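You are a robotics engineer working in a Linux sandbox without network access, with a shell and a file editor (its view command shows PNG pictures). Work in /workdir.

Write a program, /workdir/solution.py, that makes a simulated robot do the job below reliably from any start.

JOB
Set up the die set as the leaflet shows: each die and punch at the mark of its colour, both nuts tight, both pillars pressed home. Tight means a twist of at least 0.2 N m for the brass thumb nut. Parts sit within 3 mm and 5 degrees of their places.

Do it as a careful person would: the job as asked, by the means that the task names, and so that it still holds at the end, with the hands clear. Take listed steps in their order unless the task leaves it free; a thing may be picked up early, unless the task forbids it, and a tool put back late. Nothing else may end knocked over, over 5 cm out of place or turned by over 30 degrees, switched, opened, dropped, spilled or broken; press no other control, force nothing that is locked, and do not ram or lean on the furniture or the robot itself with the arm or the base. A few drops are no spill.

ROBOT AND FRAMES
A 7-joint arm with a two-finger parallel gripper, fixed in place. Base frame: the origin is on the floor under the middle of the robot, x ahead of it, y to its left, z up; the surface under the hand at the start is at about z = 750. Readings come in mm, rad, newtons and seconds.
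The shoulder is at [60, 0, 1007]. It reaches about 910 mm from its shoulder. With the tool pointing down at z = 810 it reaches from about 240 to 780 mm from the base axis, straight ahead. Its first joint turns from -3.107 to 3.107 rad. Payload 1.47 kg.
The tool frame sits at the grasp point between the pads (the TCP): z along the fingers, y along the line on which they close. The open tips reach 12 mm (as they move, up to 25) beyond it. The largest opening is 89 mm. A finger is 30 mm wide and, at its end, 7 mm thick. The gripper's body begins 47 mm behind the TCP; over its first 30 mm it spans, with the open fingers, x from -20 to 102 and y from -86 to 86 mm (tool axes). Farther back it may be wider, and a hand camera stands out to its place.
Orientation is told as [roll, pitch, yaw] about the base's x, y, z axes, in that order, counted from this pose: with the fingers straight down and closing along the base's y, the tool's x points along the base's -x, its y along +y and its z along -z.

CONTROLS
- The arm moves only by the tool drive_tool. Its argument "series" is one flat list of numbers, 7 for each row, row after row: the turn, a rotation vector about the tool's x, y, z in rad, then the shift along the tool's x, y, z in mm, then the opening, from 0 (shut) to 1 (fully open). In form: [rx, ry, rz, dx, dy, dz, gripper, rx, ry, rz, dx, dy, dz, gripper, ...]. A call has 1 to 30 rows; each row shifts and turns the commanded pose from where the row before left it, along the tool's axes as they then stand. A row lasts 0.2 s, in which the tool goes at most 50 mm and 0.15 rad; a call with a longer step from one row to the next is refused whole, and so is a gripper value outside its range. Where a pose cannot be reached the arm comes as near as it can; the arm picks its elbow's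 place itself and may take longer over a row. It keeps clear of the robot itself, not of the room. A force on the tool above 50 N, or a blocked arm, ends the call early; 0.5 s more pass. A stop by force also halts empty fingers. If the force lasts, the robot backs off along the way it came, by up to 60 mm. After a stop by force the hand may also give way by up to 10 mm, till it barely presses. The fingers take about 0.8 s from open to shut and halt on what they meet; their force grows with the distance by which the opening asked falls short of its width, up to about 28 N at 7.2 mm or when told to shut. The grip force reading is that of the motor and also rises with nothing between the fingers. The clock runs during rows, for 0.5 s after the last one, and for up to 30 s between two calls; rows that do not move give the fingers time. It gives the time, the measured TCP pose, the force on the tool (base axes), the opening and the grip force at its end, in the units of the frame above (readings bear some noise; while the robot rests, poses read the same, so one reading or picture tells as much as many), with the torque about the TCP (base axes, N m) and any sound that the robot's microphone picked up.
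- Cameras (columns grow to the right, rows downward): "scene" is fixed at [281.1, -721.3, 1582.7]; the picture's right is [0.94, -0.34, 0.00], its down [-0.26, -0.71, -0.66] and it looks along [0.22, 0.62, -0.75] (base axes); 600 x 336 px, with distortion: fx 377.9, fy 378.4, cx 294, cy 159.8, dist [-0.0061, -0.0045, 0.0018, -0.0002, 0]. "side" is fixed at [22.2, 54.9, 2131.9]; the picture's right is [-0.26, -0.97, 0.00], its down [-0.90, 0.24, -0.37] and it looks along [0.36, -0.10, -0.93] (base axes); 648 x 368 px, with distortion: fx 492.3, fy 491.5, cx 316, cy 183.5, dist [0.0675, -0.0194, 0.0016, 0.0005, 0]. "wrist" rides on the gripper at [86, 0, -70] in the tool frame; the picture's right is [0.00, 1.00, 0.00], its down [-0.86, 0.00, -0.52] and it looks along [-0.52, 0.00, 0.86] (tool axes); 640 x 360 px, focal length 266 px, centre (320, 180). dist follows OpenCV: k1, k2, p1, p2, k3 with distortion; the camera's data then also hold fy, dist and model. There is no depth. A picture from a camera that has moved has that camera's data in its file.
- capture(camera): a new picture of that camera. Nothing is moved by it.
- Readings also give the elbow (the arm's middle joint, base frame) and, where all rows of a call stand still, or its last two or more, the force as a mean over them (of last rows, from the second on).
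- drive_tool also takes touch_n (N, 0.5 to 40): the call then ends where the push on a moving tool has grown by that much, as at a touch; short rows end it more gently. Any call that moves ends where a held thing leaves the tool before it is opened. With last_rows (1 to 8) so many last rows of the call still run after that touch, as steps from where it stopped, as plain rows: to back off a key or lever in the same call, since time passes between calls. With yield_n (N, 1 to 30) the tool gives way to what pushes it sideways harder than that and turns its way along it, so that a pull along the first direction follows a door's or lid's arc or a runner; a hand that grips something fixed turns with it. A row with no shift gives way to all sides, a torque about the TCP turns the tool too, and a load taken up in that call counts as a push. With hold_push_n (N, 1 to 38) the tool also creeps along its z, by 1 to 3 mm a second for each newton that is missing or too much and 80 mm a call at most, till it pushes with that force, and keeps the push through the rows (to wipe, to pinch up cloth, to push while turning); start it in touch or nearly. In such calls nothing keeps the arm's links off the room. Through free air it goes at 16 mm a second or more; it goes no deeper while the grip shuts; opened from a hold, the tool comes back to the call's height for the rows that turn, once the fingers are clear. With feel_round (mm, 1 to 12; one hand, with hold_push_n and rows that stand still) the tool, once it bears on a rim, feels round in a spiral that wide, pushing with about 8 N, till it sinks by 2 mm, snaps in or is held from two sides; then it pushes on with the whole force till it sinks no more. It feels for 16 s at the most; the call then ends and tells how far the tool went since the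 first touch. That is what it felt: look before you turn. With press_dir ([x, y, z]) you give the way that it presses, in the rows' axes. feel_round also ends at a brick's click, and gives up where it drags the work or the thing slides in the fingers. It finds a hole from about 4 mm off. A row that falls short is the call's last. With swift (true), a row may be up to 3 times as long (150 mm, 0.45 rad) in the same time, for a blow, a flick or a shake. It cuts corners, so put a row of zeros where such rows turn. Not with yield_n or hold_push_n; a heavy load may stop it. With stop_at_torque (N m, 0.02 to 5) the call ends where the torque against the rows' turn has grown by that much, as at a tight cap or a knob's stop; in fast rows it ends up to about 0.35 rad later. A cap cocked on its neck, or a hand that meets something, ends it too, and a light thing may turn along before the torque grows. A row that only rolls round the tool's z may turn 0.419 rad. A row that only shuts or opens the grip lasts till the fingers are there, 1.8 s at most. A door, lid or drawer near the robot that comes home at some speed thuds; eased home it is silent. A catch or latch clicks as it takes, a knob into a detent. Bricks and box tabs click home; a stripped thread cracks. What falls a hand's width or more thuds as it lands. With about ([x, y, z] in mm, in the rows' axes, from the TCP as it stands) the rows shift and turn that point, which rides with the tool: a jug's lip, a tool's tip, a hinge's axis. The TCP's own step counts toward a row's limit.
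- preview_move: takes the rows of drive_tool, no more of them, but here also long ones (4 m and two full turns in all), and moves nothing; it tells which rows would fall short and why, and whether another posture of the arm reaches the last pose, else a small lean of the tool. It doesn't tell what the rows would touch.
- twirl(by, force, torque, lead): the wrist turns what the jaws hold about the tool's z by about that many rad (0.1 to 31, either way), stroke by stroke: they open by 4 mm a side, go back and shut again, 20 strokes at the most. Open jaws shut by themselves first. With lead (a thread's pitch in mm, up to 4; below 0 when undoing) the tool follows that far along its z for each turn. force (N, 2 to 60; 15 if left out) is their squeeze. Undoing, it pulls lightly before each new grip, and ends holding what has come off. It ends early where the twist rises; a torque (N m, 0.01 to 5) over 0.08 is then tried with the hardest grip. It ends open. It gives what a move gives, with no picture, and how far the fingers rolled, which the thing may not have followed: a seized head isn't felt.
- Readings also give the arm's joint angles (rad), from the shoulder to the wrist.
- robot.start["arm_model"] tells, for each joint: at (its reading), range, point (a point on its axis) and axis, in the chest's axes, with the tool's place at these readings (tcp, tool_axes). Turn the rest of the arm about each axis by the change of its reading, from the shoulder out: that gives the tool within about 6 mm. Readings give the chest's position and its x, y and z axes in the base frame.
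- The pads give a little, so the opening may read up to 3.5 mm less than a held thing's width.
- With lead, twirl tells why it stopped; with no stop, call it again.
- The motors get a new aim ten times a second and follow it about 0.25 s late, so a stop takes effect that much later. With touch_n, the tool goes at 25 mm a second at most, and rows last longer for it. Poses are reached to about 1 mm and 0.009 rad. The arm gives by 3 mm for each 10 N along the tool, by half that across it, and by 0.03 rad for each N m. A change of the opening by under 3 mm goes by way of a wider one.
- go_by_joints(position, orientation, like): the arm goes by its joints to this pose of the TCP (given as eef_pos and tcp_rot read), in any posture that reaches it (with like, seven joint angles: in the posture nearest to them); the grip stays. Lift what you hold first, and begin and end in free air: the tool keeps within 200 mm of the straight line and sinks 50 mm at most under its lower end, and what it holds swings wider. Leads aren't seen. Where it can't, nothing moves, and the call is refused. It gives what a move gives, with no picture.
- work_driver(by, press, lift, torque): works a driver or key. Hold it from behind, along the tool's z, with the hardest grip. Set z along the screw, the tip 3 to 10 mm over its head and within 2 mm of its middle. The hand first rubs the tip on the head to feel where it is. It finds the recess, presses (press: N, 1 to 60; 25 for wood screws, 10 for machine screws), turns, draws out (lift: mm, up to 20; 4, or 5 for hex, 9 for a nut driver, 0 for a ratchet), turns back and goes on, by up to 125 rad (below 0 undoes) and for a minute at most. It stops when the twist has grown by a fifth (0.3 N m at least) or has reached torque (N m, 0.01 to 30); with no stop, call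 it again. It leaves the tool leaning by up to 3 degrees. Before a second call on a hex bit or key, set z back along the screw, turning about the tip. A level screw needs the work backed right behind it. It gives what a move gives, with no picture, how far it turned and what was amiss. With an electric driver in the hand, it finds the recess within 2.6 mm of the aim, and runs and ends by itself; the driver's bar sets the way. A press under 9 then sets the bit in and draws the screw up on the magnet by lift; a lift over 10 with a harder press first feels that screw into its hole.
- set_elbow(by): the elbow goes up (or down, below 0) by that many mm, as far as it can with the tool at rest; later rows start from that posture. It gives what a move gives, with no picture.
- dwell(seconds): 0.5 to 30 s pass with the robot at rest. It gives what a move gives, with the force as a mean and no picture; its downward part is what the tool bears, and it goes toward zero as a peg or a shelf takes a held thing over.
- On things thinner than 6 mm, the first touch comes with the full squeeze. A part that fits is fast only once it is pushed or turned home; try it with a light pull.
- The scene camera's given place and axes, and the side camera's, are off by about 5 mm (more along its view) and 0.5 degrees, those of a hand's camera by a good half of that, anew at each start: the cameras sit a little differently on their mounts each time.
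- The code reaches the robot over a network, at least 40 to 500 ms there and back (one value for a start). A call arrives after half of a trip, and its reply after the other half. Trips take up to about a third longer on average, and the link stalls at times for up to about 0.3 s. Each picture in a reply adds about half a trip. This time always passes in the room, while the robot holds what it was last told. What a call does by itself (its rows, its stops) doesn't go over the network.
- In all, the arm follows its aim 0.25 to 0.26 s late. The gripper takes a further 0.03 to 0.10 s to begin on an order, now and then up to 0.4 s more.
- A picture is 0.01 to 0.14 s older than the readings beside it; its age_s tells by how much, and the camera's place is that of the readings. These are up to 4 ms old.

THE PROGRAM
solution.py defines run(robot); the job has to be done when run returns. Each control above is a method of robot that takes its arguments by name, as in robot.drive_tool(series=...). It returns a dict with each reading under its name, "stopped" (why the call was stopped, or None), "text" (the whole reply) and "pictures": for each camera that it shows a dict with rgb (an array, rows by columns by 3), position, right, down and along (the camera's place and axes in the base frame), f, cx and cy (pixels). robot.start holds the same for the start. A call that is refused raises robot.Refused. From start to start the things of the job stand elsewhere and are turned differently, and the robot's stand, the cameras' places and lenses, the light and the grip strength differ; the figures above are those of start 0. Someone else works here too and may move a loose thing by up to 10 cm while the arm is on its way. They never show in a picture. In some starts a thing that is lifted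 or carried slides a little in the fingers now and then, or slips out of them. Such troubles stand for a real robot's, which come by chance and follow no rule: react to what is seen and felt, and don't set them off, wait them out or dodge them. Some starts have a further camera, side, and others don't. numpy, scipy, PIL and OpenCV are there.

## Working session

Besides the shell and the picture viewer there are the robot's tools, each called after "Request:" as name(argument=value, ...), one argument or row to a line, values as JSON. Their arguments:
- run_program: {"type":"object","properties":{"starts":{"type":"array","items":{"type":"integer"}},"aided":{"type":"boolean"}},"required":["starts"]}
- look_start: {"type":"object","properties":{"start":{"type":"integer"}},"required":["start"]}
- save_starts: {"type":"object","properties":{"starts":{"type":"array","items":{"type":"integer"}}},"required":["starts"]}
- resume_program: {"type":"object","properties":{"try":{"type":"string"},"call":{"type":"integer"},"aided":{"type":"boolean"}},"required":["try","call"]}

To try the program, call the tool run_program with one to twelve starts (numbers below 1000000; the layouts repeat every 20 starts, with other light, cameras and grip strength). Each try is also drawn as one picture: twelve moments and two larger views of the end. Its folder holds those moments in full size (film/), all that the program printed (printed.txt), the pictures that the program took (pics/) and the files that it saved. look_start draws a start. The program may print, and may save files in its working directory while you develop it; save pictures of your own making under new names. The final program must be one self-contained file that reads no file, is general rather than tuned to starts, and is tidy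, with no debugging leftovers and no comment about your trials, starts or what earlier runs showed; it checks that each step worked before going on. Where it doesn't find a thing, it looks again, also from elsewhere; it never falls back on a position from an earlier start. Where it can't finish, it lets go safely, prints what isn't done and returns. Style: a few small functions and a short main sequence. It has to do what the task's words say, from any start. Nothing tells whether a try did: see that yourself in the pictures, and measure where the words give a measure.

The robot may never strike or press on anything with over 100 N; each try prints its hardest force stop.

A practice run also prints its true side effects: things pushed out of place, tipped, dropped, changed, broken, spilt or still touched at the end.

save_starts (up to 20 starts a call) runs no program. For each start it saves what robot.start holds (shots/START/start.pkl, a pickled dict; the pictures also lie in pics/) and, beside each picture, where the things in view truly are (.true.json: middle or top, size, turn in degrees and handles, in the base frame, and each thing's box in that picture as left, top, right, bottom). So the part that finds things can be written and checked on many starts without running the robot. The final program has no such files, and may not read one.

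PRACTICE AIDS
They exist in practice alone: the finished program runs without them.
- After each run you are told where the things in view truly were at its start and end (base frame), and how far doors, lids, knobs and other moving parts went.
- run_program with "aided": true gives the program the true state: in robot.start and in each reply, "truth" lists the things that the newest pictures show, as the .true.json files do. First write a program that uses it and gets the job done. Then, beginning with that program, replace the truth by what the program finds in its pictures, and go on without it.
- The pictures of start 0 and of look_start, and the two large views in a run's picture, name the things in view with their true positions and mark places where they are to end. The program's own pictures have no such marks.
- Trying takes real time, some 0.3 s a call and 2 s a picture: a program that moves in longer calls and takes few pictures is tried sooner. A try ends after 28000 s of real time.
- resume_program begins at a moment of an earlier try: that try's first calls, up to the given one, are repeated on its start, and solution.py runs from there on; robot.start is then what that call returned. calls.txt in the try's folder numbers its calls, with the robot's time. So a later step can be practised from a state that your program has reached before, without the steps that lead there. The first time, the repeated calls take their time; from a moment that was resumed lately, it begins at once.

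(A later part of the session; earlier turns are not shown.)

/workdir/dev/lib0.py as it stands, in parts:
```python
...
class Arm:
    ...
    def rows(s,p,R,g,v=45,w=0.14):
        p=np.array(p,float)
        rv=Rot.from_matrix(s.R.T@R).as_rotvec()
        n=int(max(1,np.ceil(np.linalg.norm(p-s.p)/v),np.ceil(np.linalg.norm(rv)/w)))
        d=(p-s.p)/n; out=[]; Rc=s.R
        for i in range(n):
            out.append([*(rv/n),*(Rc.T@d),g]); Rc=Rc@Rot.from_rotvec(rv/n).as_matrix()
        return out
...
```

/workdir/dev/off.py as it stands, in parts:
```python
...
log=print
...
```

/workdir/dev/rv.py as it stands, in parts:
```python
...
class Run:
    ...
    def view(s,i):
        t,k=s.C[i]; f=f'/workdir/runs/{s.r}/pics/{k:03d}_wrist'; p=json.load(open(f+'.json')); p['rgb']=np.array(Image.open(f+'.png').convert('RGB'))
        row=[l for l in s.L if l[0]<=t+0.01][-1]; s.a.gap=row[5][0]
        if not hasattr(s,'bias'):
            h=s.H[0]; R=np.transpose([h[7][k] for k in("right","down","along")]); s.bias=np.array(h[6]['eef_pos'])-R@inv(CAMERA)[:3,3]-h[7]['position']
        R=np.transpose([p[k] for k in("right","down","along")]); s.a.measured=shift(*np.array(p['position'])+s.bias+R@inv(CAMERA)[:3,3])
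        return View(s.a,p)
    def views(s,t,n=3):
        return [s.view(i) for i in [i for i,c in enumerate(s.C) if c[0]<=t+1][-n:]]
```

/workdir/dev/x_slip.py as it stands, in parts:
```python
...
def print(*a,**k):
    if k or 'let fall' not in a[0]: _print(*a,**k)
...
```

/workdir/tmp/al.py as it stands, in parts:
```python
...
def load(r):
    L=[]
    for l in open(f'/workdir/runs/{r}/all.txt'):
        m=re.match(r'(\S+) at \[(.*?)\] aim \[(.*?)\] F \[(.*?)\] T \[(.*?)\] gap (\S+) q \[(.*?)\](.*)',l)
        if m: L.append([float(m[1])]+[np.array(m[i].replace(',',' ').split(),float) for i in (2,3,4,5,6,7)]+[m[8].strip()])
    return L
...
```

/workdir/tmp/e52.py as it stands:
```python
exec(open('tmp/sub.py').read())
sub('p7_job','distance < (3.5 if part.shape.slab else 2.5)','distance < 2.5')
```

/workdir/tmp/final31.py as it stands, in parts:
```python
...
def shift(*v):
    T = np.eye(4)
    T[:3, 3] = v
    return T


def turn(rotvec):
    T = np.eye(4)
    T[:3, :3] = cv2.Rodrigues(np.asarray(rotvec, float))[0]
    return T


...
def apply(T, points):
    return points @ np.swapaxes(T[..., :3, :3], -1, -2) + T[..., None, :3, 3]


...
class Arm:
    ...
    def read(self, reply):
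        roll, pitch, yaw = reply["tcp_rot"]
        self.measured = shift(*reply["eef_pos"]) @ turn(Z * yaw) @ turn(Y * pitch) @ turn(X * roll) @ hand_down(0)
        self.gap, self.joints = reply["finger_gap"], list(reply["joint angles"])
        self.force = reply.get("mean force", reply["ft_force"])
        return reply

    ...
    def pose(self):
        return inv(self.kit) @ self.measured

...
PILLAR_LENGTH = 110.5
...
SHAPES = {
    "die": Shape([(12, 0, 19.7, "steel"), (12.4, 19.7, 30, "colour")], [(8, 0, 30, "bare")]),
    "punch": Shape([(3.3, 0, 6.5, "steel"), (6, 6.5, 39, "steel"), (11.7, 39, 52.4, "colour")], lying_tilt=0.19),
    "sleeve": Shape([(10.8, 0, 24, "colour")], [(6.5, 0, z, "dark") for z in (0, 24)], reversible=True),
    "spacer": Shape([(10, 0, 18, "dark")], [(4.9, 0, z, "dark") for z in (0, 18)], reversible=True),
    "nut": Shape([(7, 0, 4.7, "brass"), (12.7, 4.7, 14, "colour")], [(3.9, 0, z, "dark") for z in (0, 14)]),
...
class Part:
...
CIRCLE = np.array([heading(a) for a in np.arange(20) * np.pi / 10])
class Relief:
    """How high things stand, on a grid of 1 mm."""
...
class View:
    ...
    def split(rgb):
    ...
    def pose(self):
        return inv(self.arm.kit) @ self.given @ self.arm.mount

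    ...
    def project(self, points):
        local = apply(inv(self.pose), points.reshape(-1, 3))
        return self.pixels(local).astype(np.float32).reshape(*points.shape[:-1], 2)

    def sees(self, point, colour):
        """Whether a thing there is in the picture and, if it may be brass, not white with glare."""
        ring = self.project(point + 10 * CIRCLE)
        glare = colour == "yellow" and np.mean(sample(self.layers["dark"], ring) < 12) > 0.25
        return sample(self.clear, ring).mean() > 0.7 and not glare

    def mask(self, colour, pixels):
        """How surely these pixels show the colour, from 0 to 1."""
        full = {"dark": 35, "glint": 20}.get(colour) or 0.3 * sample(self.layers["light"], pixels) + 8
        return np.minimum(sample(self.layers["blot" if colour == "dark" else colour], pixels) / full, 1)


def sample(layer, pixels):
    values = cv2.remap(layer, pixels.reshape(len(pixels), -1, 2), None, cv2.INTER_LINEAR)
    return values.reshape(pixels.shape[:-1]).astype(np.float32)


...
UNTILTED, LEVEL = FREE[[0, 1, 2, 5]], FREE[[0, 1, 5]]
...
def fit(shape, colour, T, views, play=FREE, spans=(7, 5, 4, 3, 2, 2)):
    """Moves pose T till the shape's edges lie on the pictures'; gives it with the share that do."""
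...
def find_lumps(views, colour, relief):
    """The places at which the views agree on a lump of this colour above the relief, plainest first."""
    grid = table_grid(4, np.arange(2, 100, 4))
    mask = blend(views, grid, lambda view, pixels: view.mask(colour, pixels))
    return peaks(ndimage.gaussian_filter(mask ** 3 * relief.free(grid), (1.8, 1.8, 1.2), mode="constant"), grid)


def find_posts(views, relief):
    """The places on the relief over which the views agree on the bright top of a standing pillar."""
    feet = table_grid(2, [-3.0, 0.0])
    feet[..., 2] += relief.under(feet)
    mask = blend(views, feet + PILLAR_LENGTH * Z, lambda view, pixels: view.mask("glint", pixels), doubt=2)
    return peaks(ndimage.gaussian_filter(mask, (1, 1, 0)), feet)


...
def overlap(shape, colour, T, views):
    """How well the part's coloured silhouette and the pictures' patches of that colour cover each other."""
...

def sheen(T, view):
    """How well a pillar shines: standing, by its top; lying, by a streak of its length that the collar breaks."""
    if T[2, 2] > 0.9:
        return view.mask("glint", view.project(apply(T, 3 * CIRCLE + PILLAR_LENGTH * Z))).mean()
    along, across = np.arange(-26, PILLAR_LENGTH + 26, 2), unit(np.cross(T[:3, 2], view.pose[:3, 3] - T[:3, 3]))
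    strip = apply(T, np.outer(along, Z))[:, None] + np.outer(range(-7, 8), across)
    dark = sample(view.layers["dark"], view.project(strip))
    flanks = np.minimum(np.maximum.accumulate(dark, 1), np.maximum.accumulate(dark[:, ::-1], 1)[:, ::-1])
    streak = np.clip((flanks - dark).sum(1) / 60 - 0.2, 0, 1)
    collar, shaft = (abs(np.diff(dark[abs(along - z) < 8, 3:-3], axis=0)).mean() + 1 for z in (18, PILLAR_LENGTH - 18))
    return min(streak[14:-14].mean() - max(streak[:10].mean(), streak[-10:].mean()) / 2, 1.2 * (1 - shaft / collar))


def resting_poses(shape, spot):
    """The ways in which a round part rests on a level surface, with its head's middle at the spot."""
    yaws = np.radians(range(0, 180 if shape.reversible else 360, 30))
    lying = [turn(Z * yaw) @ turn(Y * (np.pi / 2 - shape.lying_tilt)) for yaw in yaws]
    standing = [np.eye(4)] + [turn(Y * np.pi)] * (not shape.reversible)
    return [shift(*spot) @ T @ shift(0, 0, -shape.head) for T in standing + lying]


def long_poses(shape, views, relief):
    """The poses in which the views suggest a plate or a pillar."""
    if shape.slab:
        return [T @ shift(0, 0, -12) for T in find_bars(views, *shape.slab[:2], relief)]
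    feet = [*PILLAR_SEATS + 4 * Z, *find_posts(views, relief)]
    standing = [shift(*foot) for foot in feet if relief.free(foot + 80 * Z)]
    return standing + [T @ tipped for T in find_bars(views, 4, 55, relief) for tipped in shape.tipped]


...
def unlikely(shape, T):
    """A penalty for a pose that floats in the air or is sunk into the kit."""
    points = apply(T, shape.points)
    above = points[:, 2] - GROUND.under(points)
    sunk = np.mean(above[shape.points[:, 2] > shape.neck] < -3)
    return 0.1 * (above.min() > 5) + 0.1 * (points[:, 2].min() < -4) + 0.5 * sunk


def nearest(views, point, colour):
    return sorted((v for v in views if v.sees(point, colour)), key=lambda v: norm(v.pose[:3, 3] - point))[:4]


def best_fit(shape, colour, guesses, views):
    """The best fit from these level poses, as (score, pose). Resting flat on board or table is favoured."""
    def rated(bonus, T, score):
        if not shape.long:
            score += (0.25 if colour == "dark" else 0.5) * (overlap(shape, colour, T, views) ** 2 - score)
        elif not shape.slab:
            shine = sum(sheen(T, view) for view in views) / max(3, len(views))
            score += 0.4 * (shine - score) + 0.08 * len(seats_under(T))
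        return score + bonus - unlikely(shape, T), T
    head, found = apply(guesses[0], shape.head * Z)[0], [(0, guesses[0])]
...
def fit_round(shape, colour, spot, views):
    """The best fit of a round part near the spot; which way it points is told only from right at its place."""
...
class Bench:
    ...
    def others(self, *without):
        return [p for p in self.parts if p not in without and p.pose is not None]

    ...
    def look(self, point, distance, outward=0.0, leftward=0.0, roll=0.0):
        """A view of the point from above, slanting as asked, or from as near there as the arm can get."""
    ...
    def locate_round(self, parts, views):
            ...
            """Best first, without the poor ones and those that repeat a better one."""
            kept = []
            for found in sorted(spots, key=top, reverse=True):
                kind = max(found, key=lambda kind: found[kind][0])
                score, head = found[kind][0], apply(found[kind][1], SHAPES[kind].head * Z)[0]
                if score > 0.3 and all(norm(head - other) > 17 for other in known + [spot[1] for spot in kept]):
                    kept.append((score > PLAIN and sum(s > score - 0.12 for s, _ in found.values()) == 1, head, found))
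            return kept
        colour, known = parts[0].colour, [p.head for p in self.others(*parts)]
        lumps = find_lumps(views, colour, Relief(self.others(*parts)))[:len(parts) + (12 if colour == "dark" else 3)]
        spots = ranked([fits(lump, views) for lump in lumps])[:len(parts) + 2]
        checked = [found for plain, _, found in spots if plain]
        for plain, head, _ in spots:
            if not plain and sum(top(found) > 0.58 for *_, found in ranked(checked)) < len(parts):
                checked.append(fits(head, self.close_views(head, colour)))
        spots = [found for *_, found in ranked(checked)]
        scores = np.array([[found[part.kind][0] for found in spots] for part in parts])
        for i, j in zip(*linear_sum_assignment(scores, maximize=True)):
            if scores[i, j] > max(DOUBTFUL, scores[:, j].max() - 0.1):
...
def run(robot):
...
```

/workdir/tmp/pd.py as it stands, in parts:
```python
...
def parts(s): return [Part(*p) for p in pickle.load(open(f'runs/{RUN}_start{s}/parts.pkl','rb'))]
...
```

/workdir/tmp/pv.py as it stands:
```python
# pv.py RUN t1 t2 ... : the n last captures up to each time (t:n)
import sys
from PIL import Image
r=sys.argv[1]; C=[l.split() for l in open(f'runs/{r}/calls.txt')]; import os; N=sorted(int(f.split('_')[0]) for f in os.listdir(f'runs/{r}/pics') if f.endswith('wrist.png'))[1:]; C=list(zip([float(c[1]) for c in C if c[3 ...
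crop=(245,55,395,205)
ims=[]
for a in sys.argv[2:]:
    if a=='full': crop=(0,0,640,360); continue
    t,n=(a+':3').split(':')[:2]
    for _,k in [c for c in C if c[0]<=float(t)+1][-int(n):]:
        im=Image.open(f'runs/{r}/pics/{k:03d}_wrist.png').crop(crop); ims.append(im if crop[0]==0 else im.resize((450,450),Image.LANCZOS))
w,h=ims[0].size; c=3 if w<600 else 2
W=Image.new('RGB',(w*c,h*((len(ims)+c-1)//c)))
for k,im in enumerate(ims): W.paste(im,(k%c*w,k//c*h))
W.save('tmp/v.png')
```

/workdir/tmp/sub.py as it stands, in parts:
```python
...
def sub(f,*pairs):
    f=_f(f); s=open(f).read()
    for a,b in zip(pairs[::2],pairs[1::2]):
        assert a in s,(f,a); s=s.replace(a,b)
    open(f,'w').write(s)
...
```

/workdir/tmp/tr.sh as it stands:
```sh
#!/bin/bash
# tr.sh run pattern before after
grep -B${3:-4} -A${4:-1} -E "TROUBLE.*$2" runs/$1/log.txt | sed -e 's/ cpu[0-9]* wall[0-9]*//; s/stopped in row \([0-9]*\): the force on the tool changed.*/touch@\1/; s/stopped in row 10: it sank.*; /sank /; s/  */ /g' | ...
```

View /workdir/tmp/a.png

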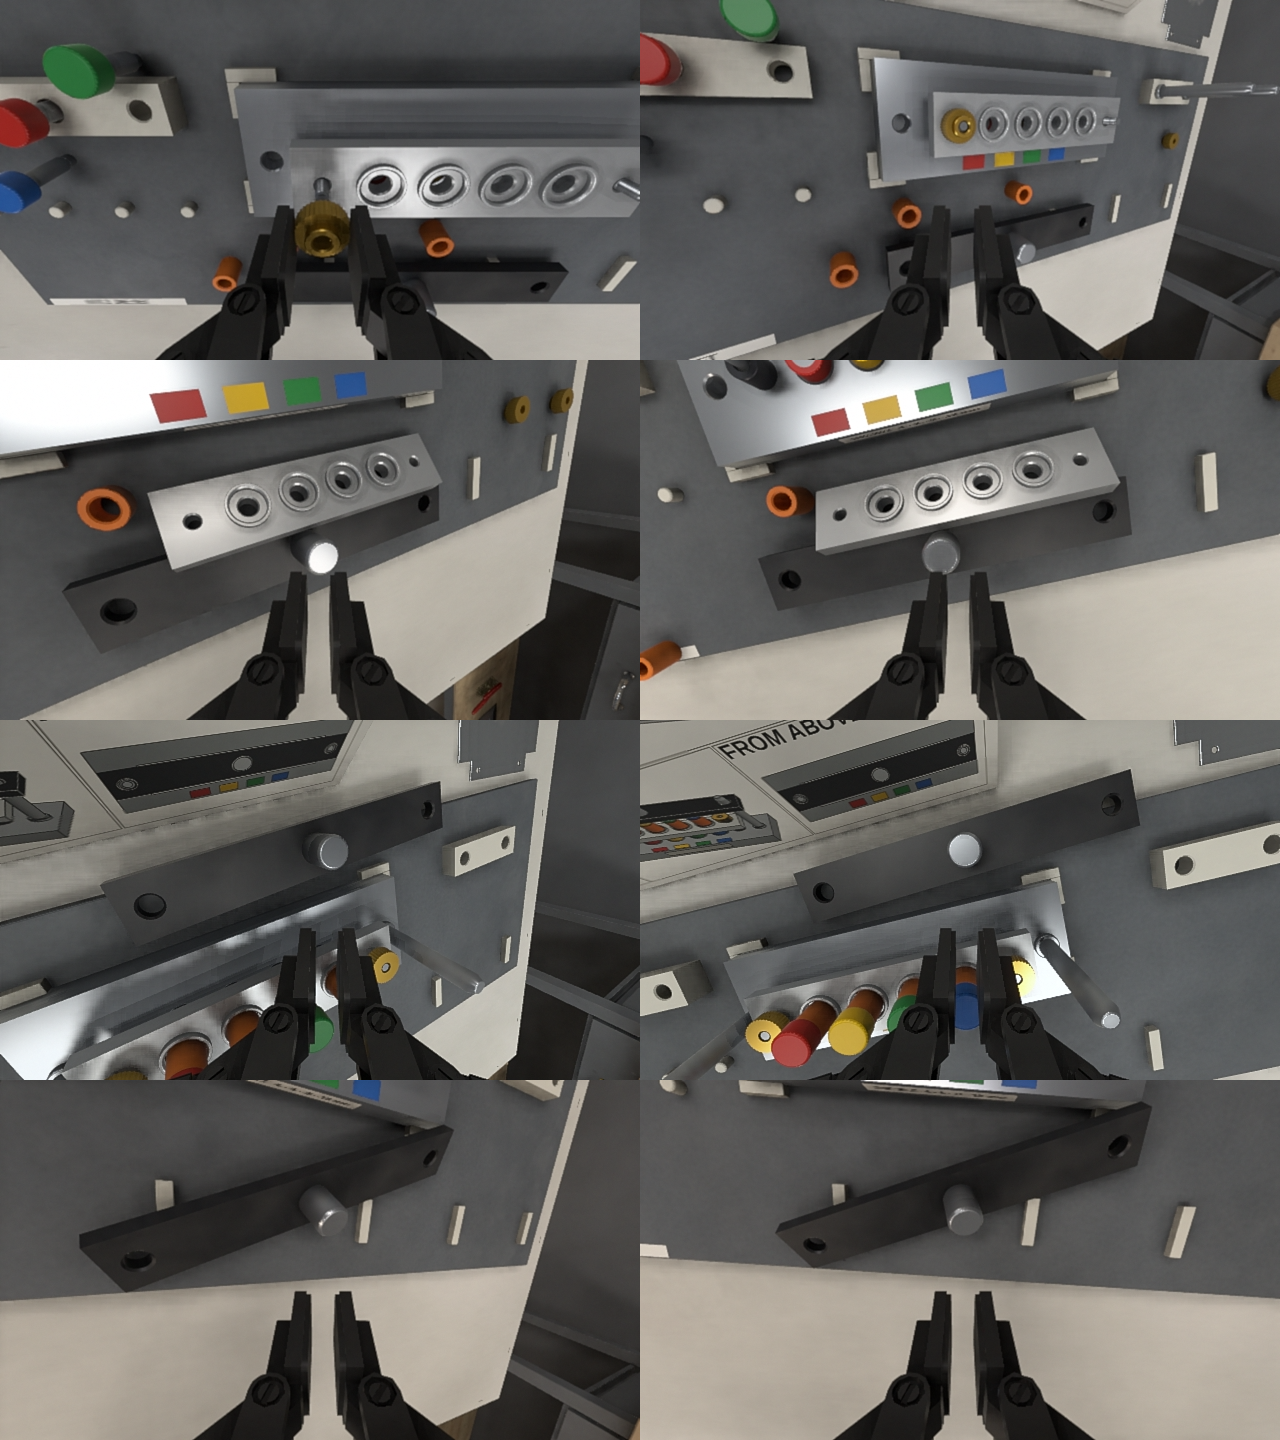

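```bash
cd /workdir && python3 tmp/pv.py 030_start23 1302:3 1318:3; cat dev/off.py; ls tmp/off.py; grep -B3 -A3 "TROUBLE nut" runs/030_start28/log.txt | cut -c1-160 | head -60
```

```text
import glob,time
exec(compile(''.join(open(f).read() for f in sorted(glob.glob('/workdir/dev/p[0-9]*.py'))),'/workdir/solution.py','exec'))
from data import *
log=print
class Fake(Arm):
    def __init__(s): s.kit=shift(620,0,750); s.mount=np.eye(4)
def setup(s):
    d=D[s]; a=Fake(); V=[]
    for tag,p,rd in d['V']:
        a.read(rd); v=View(a,p); v.tag=tag; V.append(v)
    kit,cols=find_marks(V[0]); a.kit=a.kit@kit; k0=a.kit[:3,3]-d['kit'][:3,3]
    sc=calibrate(a,base_shape(cols),[v for v in V if v.tag in('first','cal','survey')])
    return a,V,(k0,cols,sc)
  plan 1.6 w 25.4 pitch 20.0 lean 20.0 20.0 to [ 0.  88.  73.5] 1.0
   at take 1826.0 [ 0.2 -1.3 -0.6] F [-0.5 -0.4 -0.4] gap 32.0  
EVENT drop nut [  23.  -398.4  139.9]
TROUBLE nut let fall
   trouble 1838.1 [  23.6 -399.   169.3] F [-0.1  0.1 -0.3] gap 0.1  
  round nut 0
  lumps yellow [([19.0, -432.0, 2.0], {'nut': 0.69})]
--
[1923s p250 cpu267 wall1971] nut inspect [  19.1 -431.5   14.2] tilt 180
  round nut 0.82
[1945s p254 cpu269 wall1983] nut inspect [  19.  -431.9   11.7] tilt 180
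TROUBLE nut there is no room to grip it
   trouble 1945.1 [ -20.9 -401.4  112.2] F [ 0.3  0.6 -0.4] gap 9.9  
  round nut 0.82
[1975s p258 cpu272 wall2004] nut inspect [  19.  -431.7   12.1] tilt 180
  round nut 0.82
[1996s p262 cpu273 wall2020] nut inspect [  18.6 -431.8   11.3] tilt 180
TROUBLE nut there is no room to grip it
   trouble 1996.2 [ -21.8 -399.1  109.8] F [-0.6  0.2 -1.5] gap 9.9  
  round nut 0.88
[2026s p266 cpu277 wall2041] nut inspect [ -54.8 -311.8   12.2] tilt 0
--
  plan 0.5 w 25.4 pitch 0.0 lean 0.0 0.0 to [  0.  -88.   73.5] 1.0
   at take 2056.3 [0.6 0.3 0.3] F [ 0.2 -0.3 -0.4] gap 32.2  
EVENT drop nut [  -2.3 -110.2  139.7]
TROUBLE nut let fall
   trouble 2070.3 [  -3.1 -110.1  170.5] F [-0.1  0.3 -0.7] gap 0.0  
  round nut 0.04
  lumps yellow [([-16.0, -162.0, 22.0], {'nut': 0.78})]
--
[2462s p308 cpu294 wall2504] nut inspect [  0.1 -87.8  66.1] tilt 0
  round nut 0.84
[2485s p312 cpu296 wall2520] nut inspect [  19.  -431.4   14.2] tilt 180
TROUBLE nut there is no room to grip it
   trouble 2484.7 [ -22.6 -399.4  111.2] F [ 0.1  0.2 -0.6] gap 9.0  
  round nut 0.82
[2518s p316 cpu299 wall2542] nut inspect [  19.1 -431.7   14.2] tilt 180ls: cannot access 'tmp/off.py': No such file or directory
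```

View /workdir/tmp/v.png

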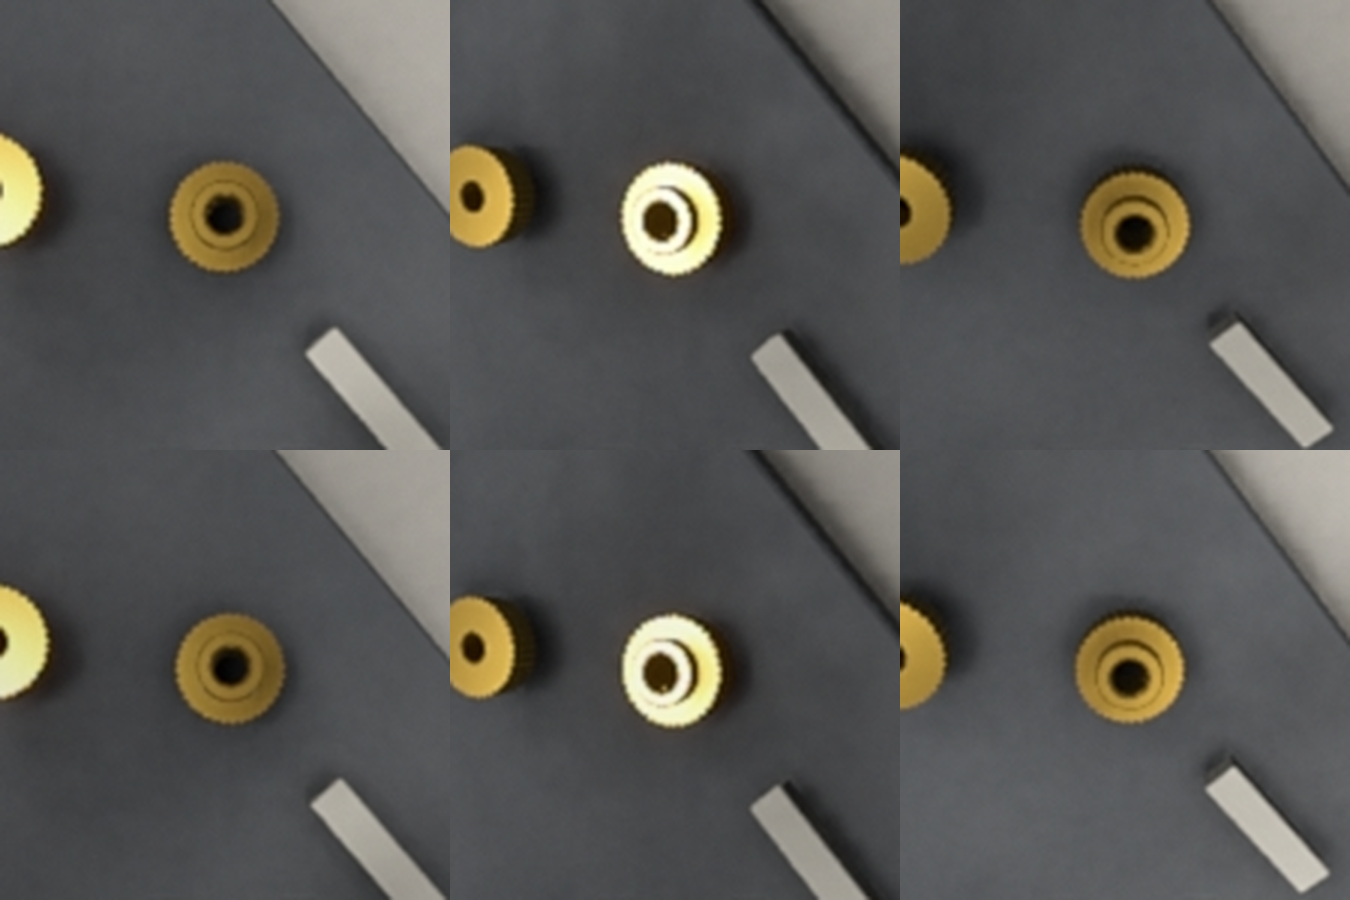

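```bash
cd /workdir && cat > tmp/n1.py <<'E'
import sys,re,glob; sys.path.insert(0,'/workdir/dev')
from rv import *
out=[]
for d in sorted(glob.glob('runs/02[3689]_*')+glob.glob('runs/030_*'))[int(sys.argv[1])::2]:
    r=d[5:]
    try: R=Run(r)
    except Exception as e: continue
    for l in open(d+'/log.txt'):
        m=re.match(r'\[(\d+)s p(\d+).*\] nut inspect \[(.*?)\] tilt (\d+)',l)
        if not m: continue
        t=int(m[1]); p=np.array(m[3].split(),float); tilt=int(m[4])
        if 10<tilt<170: continue
        top=p+Z*14*(tilt<90)
        S=[]
        for v in R.views(t,3):
            pts=top+CIRCLE[:,None]*np.arange(3,13.1,0.25)[:,None]
            S.append((sample(v.layers['dark'],v.project(pts)),v.sees(top,'yellow'),sample(v.clear,v.project(pts)).mean(),norm(v.pose[:3,3]-top)))
        out.append((r,t,p,tilt,S))
pickle.dump(out,open(f'tmp/nuts{sys.argv[1]}.pkl','wb'))
E
export OMP_NUM_THREADS=1; time (python3 tmp/n1.py 0 & python3 tmp/n1.py 1; wait)
cat > tmp/n2.py <<'E'
import pickle,numpy as np
D=pickle.load(open('tmp/nuts0.pkl','rb'))+pickle.load(open('tmp/nuts1.pkl','rb'))
rr=np.arange(3,13.1,.25)
def f(d):
    d=d[:,(rr>=5.5)&(rr<=10)][:,::2]
    fl=np.maximum(np.minimum.accumulate(d,1),np.minimum.accumulate(d[:,::-1],1)[:,::-1])
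    return np.median((d-fl).max(1))
L=[(np.mean([f(s[0]) for s in S]),[round(float(f(s[0]))) for s in S],r,t,p,tilt) for r,t,p,tilt,S in D]
L.sort(key=lambda l:-l[0]); print(len(L))
for k,l in enumerate(L):
    if k<48 or l[5]>90: print(round(l[0],1),*l[1:])
E
python3 tmp/n2.py
```

```text
339
15.5 [14, 10, 22] 026_start102 649 [ -42.9 -433.2   14.2] 180
13.8 [12, 24, 6] 030_start23 1394 [-0.1 88.3 61.4] 0
13.3 [5, 12, 24] 030_start23 1749 [ 0.1 88.2 61.4] 0
12.7 [4, 10, 25] 030_start23 1818 [ 0.3 87.9 61.7] 0
12.5 [4, 12, 21] 030_start23 1472 [ 0.  88.5 61.8] 0
11.7 [10, 13, 12] 023_start82 703 [ -42.9 -433.2   14.2] 180
11.5 [8, 20, 6] 030_start23 1785 [ 0.1 88.1 61.7] 0
10.3 [2, 11, 18] 030_start23 1831 [ 0.3 87.9 61.9] 0
9.0 [8, 9, 10] 030_start23 1318 [ -78.3 -355.    12.2] 0
8.7 [8, 10, 8] 030_start23 1797 [ 0.1 88.1 80.4] 180
8.5 [8, 8, 10] 030_start23 1302 [ -78.4 -355.1   26.2] 180
8.3 [11, 6, 8] 029_start142 1178 [ -42.5 -433.    14.2] 180
7.2 [2, 11, 8] 030_start23 1359 [-0.4 88.1 62.7] 0
5.8 [5, 8, 5] 030_start28 1996 [  18.6 -431.8   11.3] 180
5.7 [6, 4, 6] 030_start28 2518 [  19.1 -431.7   14.2] 180
5.0 [4, 4, 6] 030_start28 2637 [  18.9 -431.6   14.2] 180
4.5 [5, 2, 6] 030_start28 1923 [  19.1 -431.5   14.2] 180
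4.5 [4, 3, 6] 030_start28 1975 [  19.  -431.7   12.1] 180
4.3 [4, 4, 6] 030_start28 2485 [  19.  -431.4   14.2] 180
3.8 [4, 2, 6] 030_start28 1945 [  19.  -431.9   11.7] 180
1.0 [0, 0, 3] 026_start105 674 [-0.1 88.  73.4] 0
1.0 [0, 1, 2] 028_start119 595 [ 0.  88.1 73.8] 0
1.0 [0, 1, 2] 026_start108 669 [-0.1 88.  74. ] 0
1.0 [0, 1, 2] 028_start118 1109 [ 0.1 88.1 73.9] 0
1.0 [0, 1, 2] 028_start118 1436 [ 0.1 88.  66.5] 0
1.0 [0, 1, 2] 030_start26 1633 [-0.1 88.  66.6] 0
0.8 [1, 1, 0] 023_start61 777 [ -55.  -312.1   13.7] 0
0.8 [0, 0, 2] 026_start105 848 [-0.1 87.9 65.9] 0
0.8 [0, 1, 2] 029_start138 956 [-0.  87.9 67.1] 0
0.8 [0, 1, 2] 029_start140 1454 [ 0.2 88.  66.7] 0
0.8 [1, 0, 1] 029_start147 1529 [-0.  88.  73.7] 0
0.8 [1, 0, 1] 026_start102 753 [  0.1 -88.1  74.2] 0
0.8 [1, 0, 1] 028_start114 1100 [  0.1 -87.9  67.4] 0
0.8 [0, 1, 2] 029_start136 1106 [ 0.1 88.1 74.5] 0
0.7 [1, 0, 1] 023_start61 827 [ 0.1 87.8 74.8] 0
0.7 [1, 0, 1] 023_start61 1279 [  0.3 -87.9  67.4] 0
0.7 [0, 1, 1] 023_start65 911 [ 0.4 88.1 74.8] 0
0.7 [1, 0, 1] 023_start71 834 [-0.1 88.1 66.2] 0
0.7 [1, 0, 1] 023_start74 678 [ 0.  88.1 74. ] 0
0.7 [0, 1, 1] 023_start82 1164 [ 0.1 88.1 74.2] 0
0.7 [1, 0, 1] 023_start82 1429 [ 0.2 88.1 67.1] 0
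0.7 [1, 0, 1] 026_start101 705 [ 0.2 88.1 74.7] 0
0.7 [1, 0, 1] 026_start101 885 [ 0.1 88.1 67.3] 0
0.7 [1, 0, 1] 028_start111 861 [-0.1 88.  66.2] 0
0.7 [0, 1, 1] 028_start113 705 [-0.1 87.9 73.8] 0
0.7 [0, 1, 1] 028_start113 966 [ 0.2 88.1 66.6] 0
0.7 [1, 0, 1] 028_start115 867 [ 0.1 88.2 74.3] 0
0.7 [1, 0, 1] 028_start115 1045 [ 0.2 88.  66.9] 0
real	0m46.923s
user	1m30.672s
sys	0m0.720s
```

```bash
cd /workdir && tmp/tr.sh 030_start24 "green die" 6 1 | head -30; echo; grep -E "pillar|bar " runs/030_start39/log.txt | sed -e 's/ cpu[0-9]* wall[0-9]*//; s/  */ /g' | cut -c1-150 | head -70
```

```text
[446s p66] yellow die inspect [-0.1 18.2 17.9] tilt 0 true[ 0.3 -0.2 0.4] 0
 round green die 0.89
[468s p70] green die inspect [-172.8 369.3 12. ] tilt 0 true[-0. -0.2 0.2] 0
 plan 0.8 w 24.8 pitch 0.0 lean 0.0 0.0 to [ 0. -18. 18.] 1.0
 at take 478.3 [0.2 0.3 0.5] F [-0.1 0.7 -0.6] gap 32.2 
EVENT drop green die [ -1.3 -20.2 141.4]
TROUBLE green die let fall
 trouble 494.3 [ -0.9 -19.6 170.3] F [0.3 0.2 0.5] gap 0.0 
 round green die 0
 lumps green []
 lumps green []
 lumps green []
TROUBLE green die it is not to be found
 trouble 692.0 [-275.1 442.3 211.5] F [ 0.1 -0.2 -0.1] gap 9.9 
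 lumps green []
 lumps green []
 lumps green []
TROUBLE green die it is not to be found
 trouble 881.9 [-276.9 445.2 210.6] F [-0.1 -0.2 0.1] gap 9.9 
--
 down 1048.8 [ 0.2 0.3 -0.1] F [-0.2 1.1 0.2] gap 24.4 touch@15
 round blue die 0.82
[1070s p171] blue die inspect [ 0. -53.5 18.1] tilt 0 true[ 0.1 -0.5 0.1] 0
 lumps green []
 lumps green []
 lumps green []
TROUBLE green die it is not to be found
 trouble 1255.8 [-274.5 444.6 211.2] F [ 0.2 -0. -0. ] gap 10.2 
 lumps green []
 lumps green []

 bar 0.67
 bar 0.73
 bar 0.62
 bar 0.85
 bar 0.77
 bar 0.77
 bar 0.8
 bar 0.81
 bar 0.84
[1690s p225] pillar inspect [ 35. -245. 12.] tilt 0
EVENT drop pillar [ 10.4 1. 214.7]
TROUBLE pillar let fall
 bar 0.64
 bar 0.47
 bar 0.4
 bar 0.41
 bar 0.36
 bar 0.55
 bar 0.72
[1919s p262] pillar inspect [103.6 -69.8 10.8] tilt 92
 bar 0.72
[2003s p282] pillar inspect [107.1 -69.6 10.8] tilt 92
TROUBLE pillar there is no room to grip it
 bar 0.7
[2029s p285] pillar inspect [103.8 -69.8 10.8] tilt 92
 bar 0.71
[2114s p305] pillar inspect [103.8 -69.6 10.8] tilt 92
TROUBLE pillar there is no room to grip it
 bar 0.85
[2139s p308] pillar inspect [ 35. -315. 12.] tilt 0
 bar 0.81
[2213s p327] pillar inspect [ 35. -315. 12.] tilt 0
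EVENT drop pillar [ 0.6 -118.2 173.7]
TROUBLE pillar let fall
 bar 0.54
 bar 0.66
[2277s p333] pillar inspect [104.4 -67.8 15.1] tilt 86
 bar 0.58
[2356s p352] pillar inspect [103. -69.8 6.4] tilt 69
TROUBLE pillar the grip missed
 bar 0.62
[2396s p355] pillar inspect [102.7 -69.3 6.3] tilt 66
 bar 0.62
[2478s p374] pillar inspect [102.8 -69.1 6.3] tilt 66
TROUBLE pillar the grip missed
 bar 0.42
 bar 0.35
 bar 0.38
 bar 0.41
 bar 0.44
 bar 0.45
 bar 0.37
 bar 0.44
 bar 0.34
TROUBLE pillar it is not to be found
 bar 0.33
 bar 0.43
 bar 0.31
 bar 0.47
 bar 0.36
TROUBLE pillar it is not to be found
 bar 0.36
 bar 0.48
 bar 0.36
 bar 0.42
 bar 0.36
TROUBLE pillar it is not to be found
 bar 0.71
 bar 0.73
[3290s p517] pillar inspect [107.2 -69.6 10.8] tilt 92
```

```bash
cd /workdir && python3 - <<'E'
import subprocess
from PIL import Image
ims=[]
for r,t in (('030_start24','525:2'),('030_start24','512:2'),('030_start39','2029:2'),('030_start39','2396:2')):
    subprocess.run(['python3','tmp/pv.py',r,'full',t]); ims.append(Image.open('tmp/v.png').crop((0,0,1280,360)).copy())
W=Image.new('RGB',(1280,1440))
for k,i in enumerate(ims): W.paste(i,(0,360*k))
W.save('tmp/a.png')
E
```

```text
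(no output)
```

View /workdir/tmp/a.png

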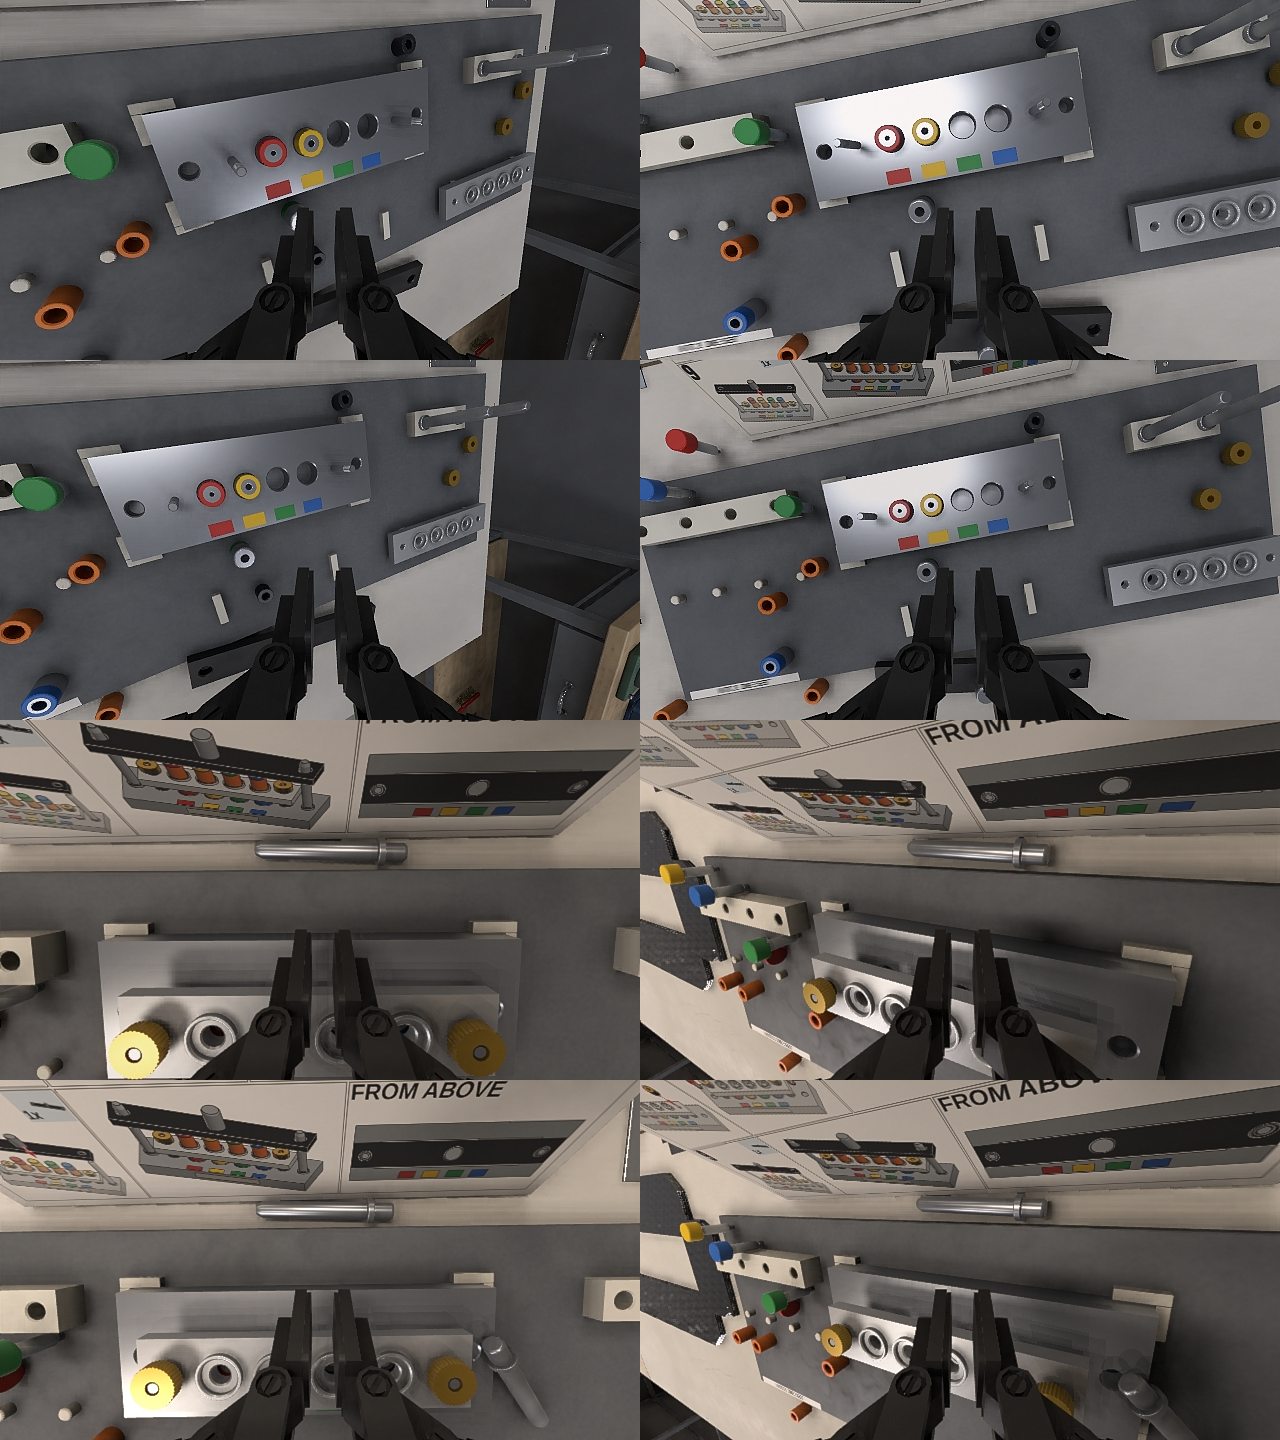

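```bash
cd /workdir && cat > tmp/d1.py <<'E'
import sys; sys.path.insert(0,'/workdir/dev')
from rv import *
R=Run('030_start24')
P=[Part(k,c,g,p,d) for k,c,g,p,d in pickle.load(open('runs/030_start24/parts_die.pkl','rb')) if p is not None]
print([(round(t)) for t,k in R.C if 490<t<900])
T0=shift(-76,39,42)@turn(Y*np.pi); sh=SHAPES['die']
ims=[]
for t,n in ((512,3),(535,3),(610,16),(692,16),(1500,3),(1600,3)):
    V=R.views(t,n); N=nearest(V,T0[:3,3],'green')
    T,s=fit(sh,'green',T0,N,LEVEL)
    print(t,len(N),T[:3,3].round(1),round(s,2),'overlap',round(overlap(sh,'green',T,N),2),'best',round(best_fit(sh,'green',[T0],V)[0],2),[l.round().tolist() for l in find_lumps(V,'green',Relief(P))[:4]])
    for v in N:
        c=v.project(T0[:3,3][None]-15*Z)[0]; ims.append(Image.fromarray(v.rgb).crop((c[0]-32,c[1]-32,c[0]+32,c[1]+32)).resize((200,200),Image.LANCZOS))
W=Image.new('RGB',(1400,200*((len(ims)+6)//7)))
for k,i in enumerate(ims): W.paste(i,(k%7*200,k//7*200))
W.save('tmp/a.png')
E
python3 tmp/d1.py; grep -h "die inspect" runs/0[23]*/log.txt | grep -E "tilt 1[2-8][0-9]" | cut -c1-150; grep "spacer inspect" runs/030_start24/log.txt | cut -c1-100 | head -5
```

```text
[505, 510, 515, 521, 526, 530, 538, 543, 547, 552, 557, 561, 566, 570, 575, 581, 587, 591, 596, 602, 606, 612, 622, 627, 631, 635, 640, 644, 650, 654, 659, 664, 668, 673, 677, 682, 686, 692, 706, 711, 715, 722, 726, 731, 736, 741, 745, 750, 754, 759, 765, 771, 775, 780, 785, 790, 796, 808, 813, 818, 822, 828, 834, 838, 843, 847, 852, 858, 864, 868, 873, 878, 882, 898]
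512 2 [-76.   39.6  42. ] 0.34 overlap 0.11 best 0 [[26, 164, 74], [-38, -16, 46], [-170, 372, 30], [-150, 384, 78]]
535 2 [-76.7  39.7  42. ] 0.37 overlap 0.35 best 0.29 [[26, 164, 70], [-38, -20, 42], [26, 188, 42], [22, 140, 82]]
610 4 [-76.5  39.8  42. ] 0.42 overlap 0.55 best 0.52 [[26, 172, 70], [-38, -20, 42], [42, 156, 70], [138, -112, 34]]
692 4 [-76.8  40.1  42. ] 0.43 overlap 0.4 best 0.34 [[26, 172, 70], [-38, -16, 42], [138, -112, 34], [26, 196, 82]]
1500 0 [-76.  39.  42.] 0.0 overlap 0.0 best 0.55 [[26, 168, 70], [-34, -12, 46], [-70, 48, 18], [-22, 8, 62]]
1600 1 [-76.1  38.6  42. ] 0.57 overlap 0.8 best 0.66 [[26, 180, 70], [30, 216, 90], [42, 152, 34], [6, 192, 90]]
[1667s p280 cpu209 wall1715] spacer inspect [-136.9   26.1   12.2] tilt 0 true[ 0.1  0.  -0. ] 0
[1772s p300 cpu217 wall1789] spacer inspect [-136.9   26.2   12.2] tilt 0 true[ 0.1 -0.1 -0. ] 0
[1924s p322 cpu227 wall1898] spacer inspect [-58.4  64.2  12.2] tilt 0 true[ 0.6 -0.2 -0. ] 0
[2029s p342 cpu235 wall1969] spacer inspect [-58.2  64.2  12.2] tilt 0 true[ 0.4 -0.2 -0. ] 0
[2061s p346 cpu237 wall1987] spacer inspect [-58.4  64.1  12.2] tilt 0 true[ 0.5 -0.  -0. ] 0
```

View /workdir/tmp/a.png

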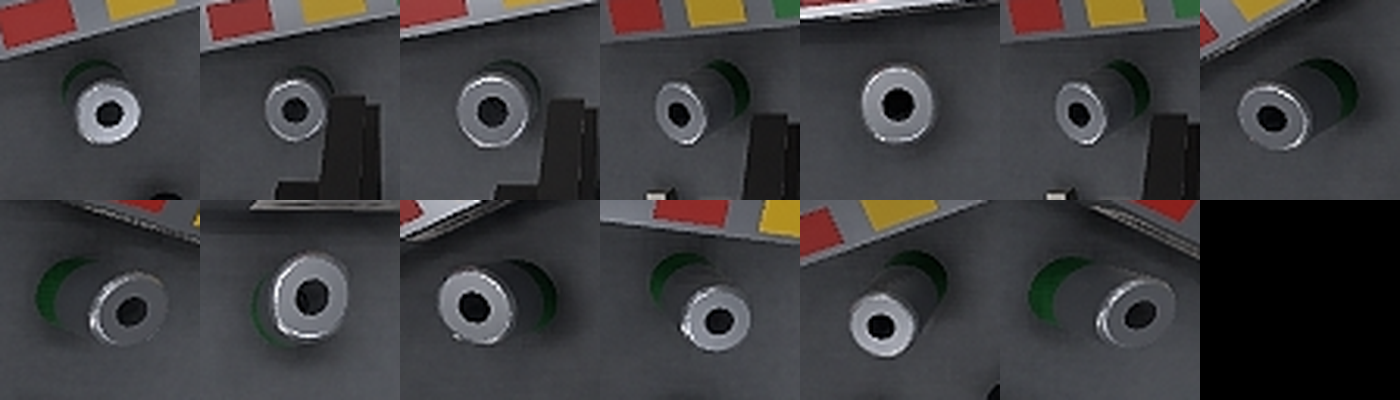

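```bash
cd /workdir && cat tmp/sub.py && cat > tmp/e60.py <<'E'
exec(open('tmp/sub.py').read())
sub('p2_kit','''(12.4, 19.7, 30, "colour")], [(8, 0, 30, "bare")]),''','''(12.4, 19.7, 30, "colour")], [(8, 0, 30, "bare"), (5.3, 0, 0, "dark")]),''')
sub('p4_find','''def find_posts(views, relief):
    """The places on the relief over which the views agree on the bright top of a standing pillar."""''','''def find_posts(views, look, height, relief):
    """The places on the relief over which, at this height, the views agree on a spot of this look."""''',
'''feet + PILLAR_LENGTH * Z, lambda view, pixels: view.mask("glint", pixels), doubt=2)''','''feet + height * Z, lambda view, pixels: view.mask(look, pixels), doubt=2)''',
'''*find_posts(views, relief)]''','''*find_posts(views, "glint", PILLAR_LENGTH, relief)]''',
'''def sheen(T, view):''','''def troughs(rows):
    """How far each value lies below the highest ones to either side of it in its row."""
    return np.minimum(np.maximum.accumulate(rows, 1), np.maximum.accumulate(rows[:, ::-1], 1)[:, ::-1]) - rows


def hub_shown(T, view):
    """How plainly the upper face of a nut shows the dark ring round its hub, from 0 to 1."""
    spokes = apply(T, CIRCLE[:, None] * np.arange(5.5, 10.5, 0.5)[:, None] + SHAPES["nut"].height * (T[2, 2] > 0) * Z)
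    return np.clip(np.median(troughs(-sample(view.layers["dark"], view.project(spokes))).max(1)) / 4 - 0.25, 0, 1)


def sheen(T, view):''',
'''    flanks = np.minimum(np.maximum.accumulate(dark, 1), np.maximum.accumulate(dark[:, ::-1], 1)[:, ::-1])
    streak = np.clip((flanks - dark).sum(1) / 60 - 0.2, 0, 1)''','''    streak = np.clip(troughs(dark).sum(1) / 60 - 0.2, 0, 1)''',
'''        return score + bonus - unlikely(shape, T), T''','''        if shape is SHAPES["nut"] and abs(T[2, 2]) > 0.7:
            score -= 0.2 * abs(np.mean([hub_shown(T, view) for view in views]) - (T[2, 2] < 0))
        return score + bonus - unlikely(shape, T), T''')
sub('p6_cell','''        colour, known = parts[0].colour, [p.head for p in self.others(*parts)]
        lumps = find_lumps(views, colour, Relief(self.others(*parts)))[:len(parts) + (12 if colour == "dark" else 3)]
''','''        colour, known, relief = parts[0].colour, [p.head for p in self.others(*parts)], Relief(self.others(*parts))
        lumps = find_lumps(views, colour, relief)[:len(parts) + (12 if colour == "dark" else 3)]
        if any(part.kind == "die" and part.troubles for part in parts):  # on its head, a die shows little but its bore
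            lumps += [foot + 5 * Z for foot in find_posts(views, "dark", SHAPES["die"].height, relief)[:6]]
''')
E
python3 tmp/e60.py; cat > tmp/d2.py <<'E'
import sys; sys.path.insert(0,'/workdir/dev')
from rv import *
R=Run('030_start24')
P=[Part(k,c,g,p,d) for k,c,g,p,d in pickle.load(open('runs/030_start24/parts_die.pkl','rb')) if p is not None]
sh=SHAPES['die']
for t,n in ((535,3),(612,16),(692,16),(715,3),(796,16),(882,16)):
    V=R.views(t,n)
    print(t,[(l.round().tolist(),round(best_fit(sh,'green',resting_poses(sh,l+5*Z),V)[0],2)) for l in find_posts(V,'dark',30,Relief(P))[:8]])
for t in (1667,1772,1924,2029,2061):
    s,T=fit_round(sh,'green',np.array([-76,39,17.]),R.views(t,3)); print(t,round(s,2),T[:3,3].round(1),T[2,2])
E
python3 tmp/d2.py
```

```text
def _f(f): return f if '.' in f else f'/workdir/dev/{f}.py'
def sub(f,*pairs):
    f=_f(f); s=open(f).read()
    for a,b in zip(pairs[::2],pairs[1::2]):
        assert a in s,(f,a); s=s.replace(a,b)
    open(f,'w').write(s)
def cut(f,a,b,new):
    f=_f(f); s=open(f).read(); i=s.index(a); j=s.index(b,i) if b else len(s); open(f,'w').write(s[:i]+new+s[j:])
535 [([4.0, -10.0, 33.0], np.float64(0.02)), ([4.0, 12.0, 48.0], np.float64(0.08)), ([-76.0, 40.0, 12.0], np.float64(0.35)), ([-38.0, 162.0, 9.0], np.float64(0.11)), ([-72.0, 222.0, 9.0], np.float64(0.07)), ([2.0, -40.0, 36.0], np.float64(0.1)), ([68.0, -106.0, 12.0], np.float64(0.13)), ([-40.0, 54.0, 33.0], np.float64(0.09))]
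612 [([-76.0, 40.0, 12.0], np.float64(0.63)), ([-156.0, 250.0, 12.0], np.float64(0.25)), ([2.0, -28.0, 33.0], np.float64(0.02)), ([148.0, 178.0, 44.0], np.float64(0.03)), ([146.0, 154.0, 41.0], np.float64(0.02)), ([0.0, -6.0, 33.0], np.float64(0.02)), ([-136.0, 50.0, 12.0], np.float64(0.1)), ([-196.0, 402.0, 0.0], np.float64(0.08))]
692 [([-156.0, 250.0, 12.0], np.float64(0.25)), ([-76.0, 40.0, 12.0], np.float64(0.39)), ([-2.0, -22.0, 33.0], np.float64(0.03)), ([-190.0, 410.0, 0.0], np.float64(0.13)), ([4.0, 18.0, 48.0], np.float64(0.08)), ([-140.0, 56.0, 12.0], np.float64(0.12)), ([148.0, 178.0, 41.0], np.float64(0.05)), ([6.0, -44.0, 48.0], np.float64(0.06))]
715 [([2.0, -24.0, 33.0], np.float64(0.08)), ([4.0, 14.0, 48.0], np.float64(0.08)), ([-72.0, 222.0, 9.0], np.float64(0.11)), ([-38.0, 162.0, 9.0], np.float64(0.1)), ([2.0, 42.0, 33.0], np.float64(0.08)), ([68.0, -106.0, 12.0], np.float64(0.13)), ([42.0, 176.0, 9.0], np.float64(0.11)), ([-118.0, -188.0, 36.0], np.float64(0.03))]
796 [([-156.0, 250.0, 12.0], np.float64(0.24)), ([-76.0, 40.0, 12.0], np.float64(0.51)), ([2.0, -30.0, 33.0], np.float64(0.05)), ([146.0, 154.0, 41.0], np.float64(0.01)), ([0.0, -8.0, 33.0], np.float64(0.02)), ([148.0, 178.0, 44.0], np.float64(0.02)), ([-134.0, 50.0, 12.0], np.float64(0.12)), ([-194.0, 402.0, 0.0], np.float64(0.08))]
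882 [([-156.0, 250.0, 12.0], np.float64(0.25)), ([-76.0, 40.0, 12.0], np.float64(0.4)), ([-2.0, -22.0, 33.0], np.float64(0.03)), ([-190.0, 410.0, 0.0], np.float64(0.08)), ([144.0, 172.0, 44.0], np.float64(0.03)), ([4.0, 18.0, 48.0], np.float64(0.09)), ([-138.0, 58.0, 12.0], np.float64(0.12)), ([6.0, -44.0, 48.0], np.float64(0.06))]
1667 0.38 [-76.1  39.5  42.2] -1.0
1772 0.38 [-76.2  39.5  42.2] -1.0
1924 0.35 [-76.3  39.5  42.2] -1.0
2029 0.34 [-76.2  39.5  42.2] -1.0
2061 0.34 [-76.4  39.5  42.2] -1.0
```

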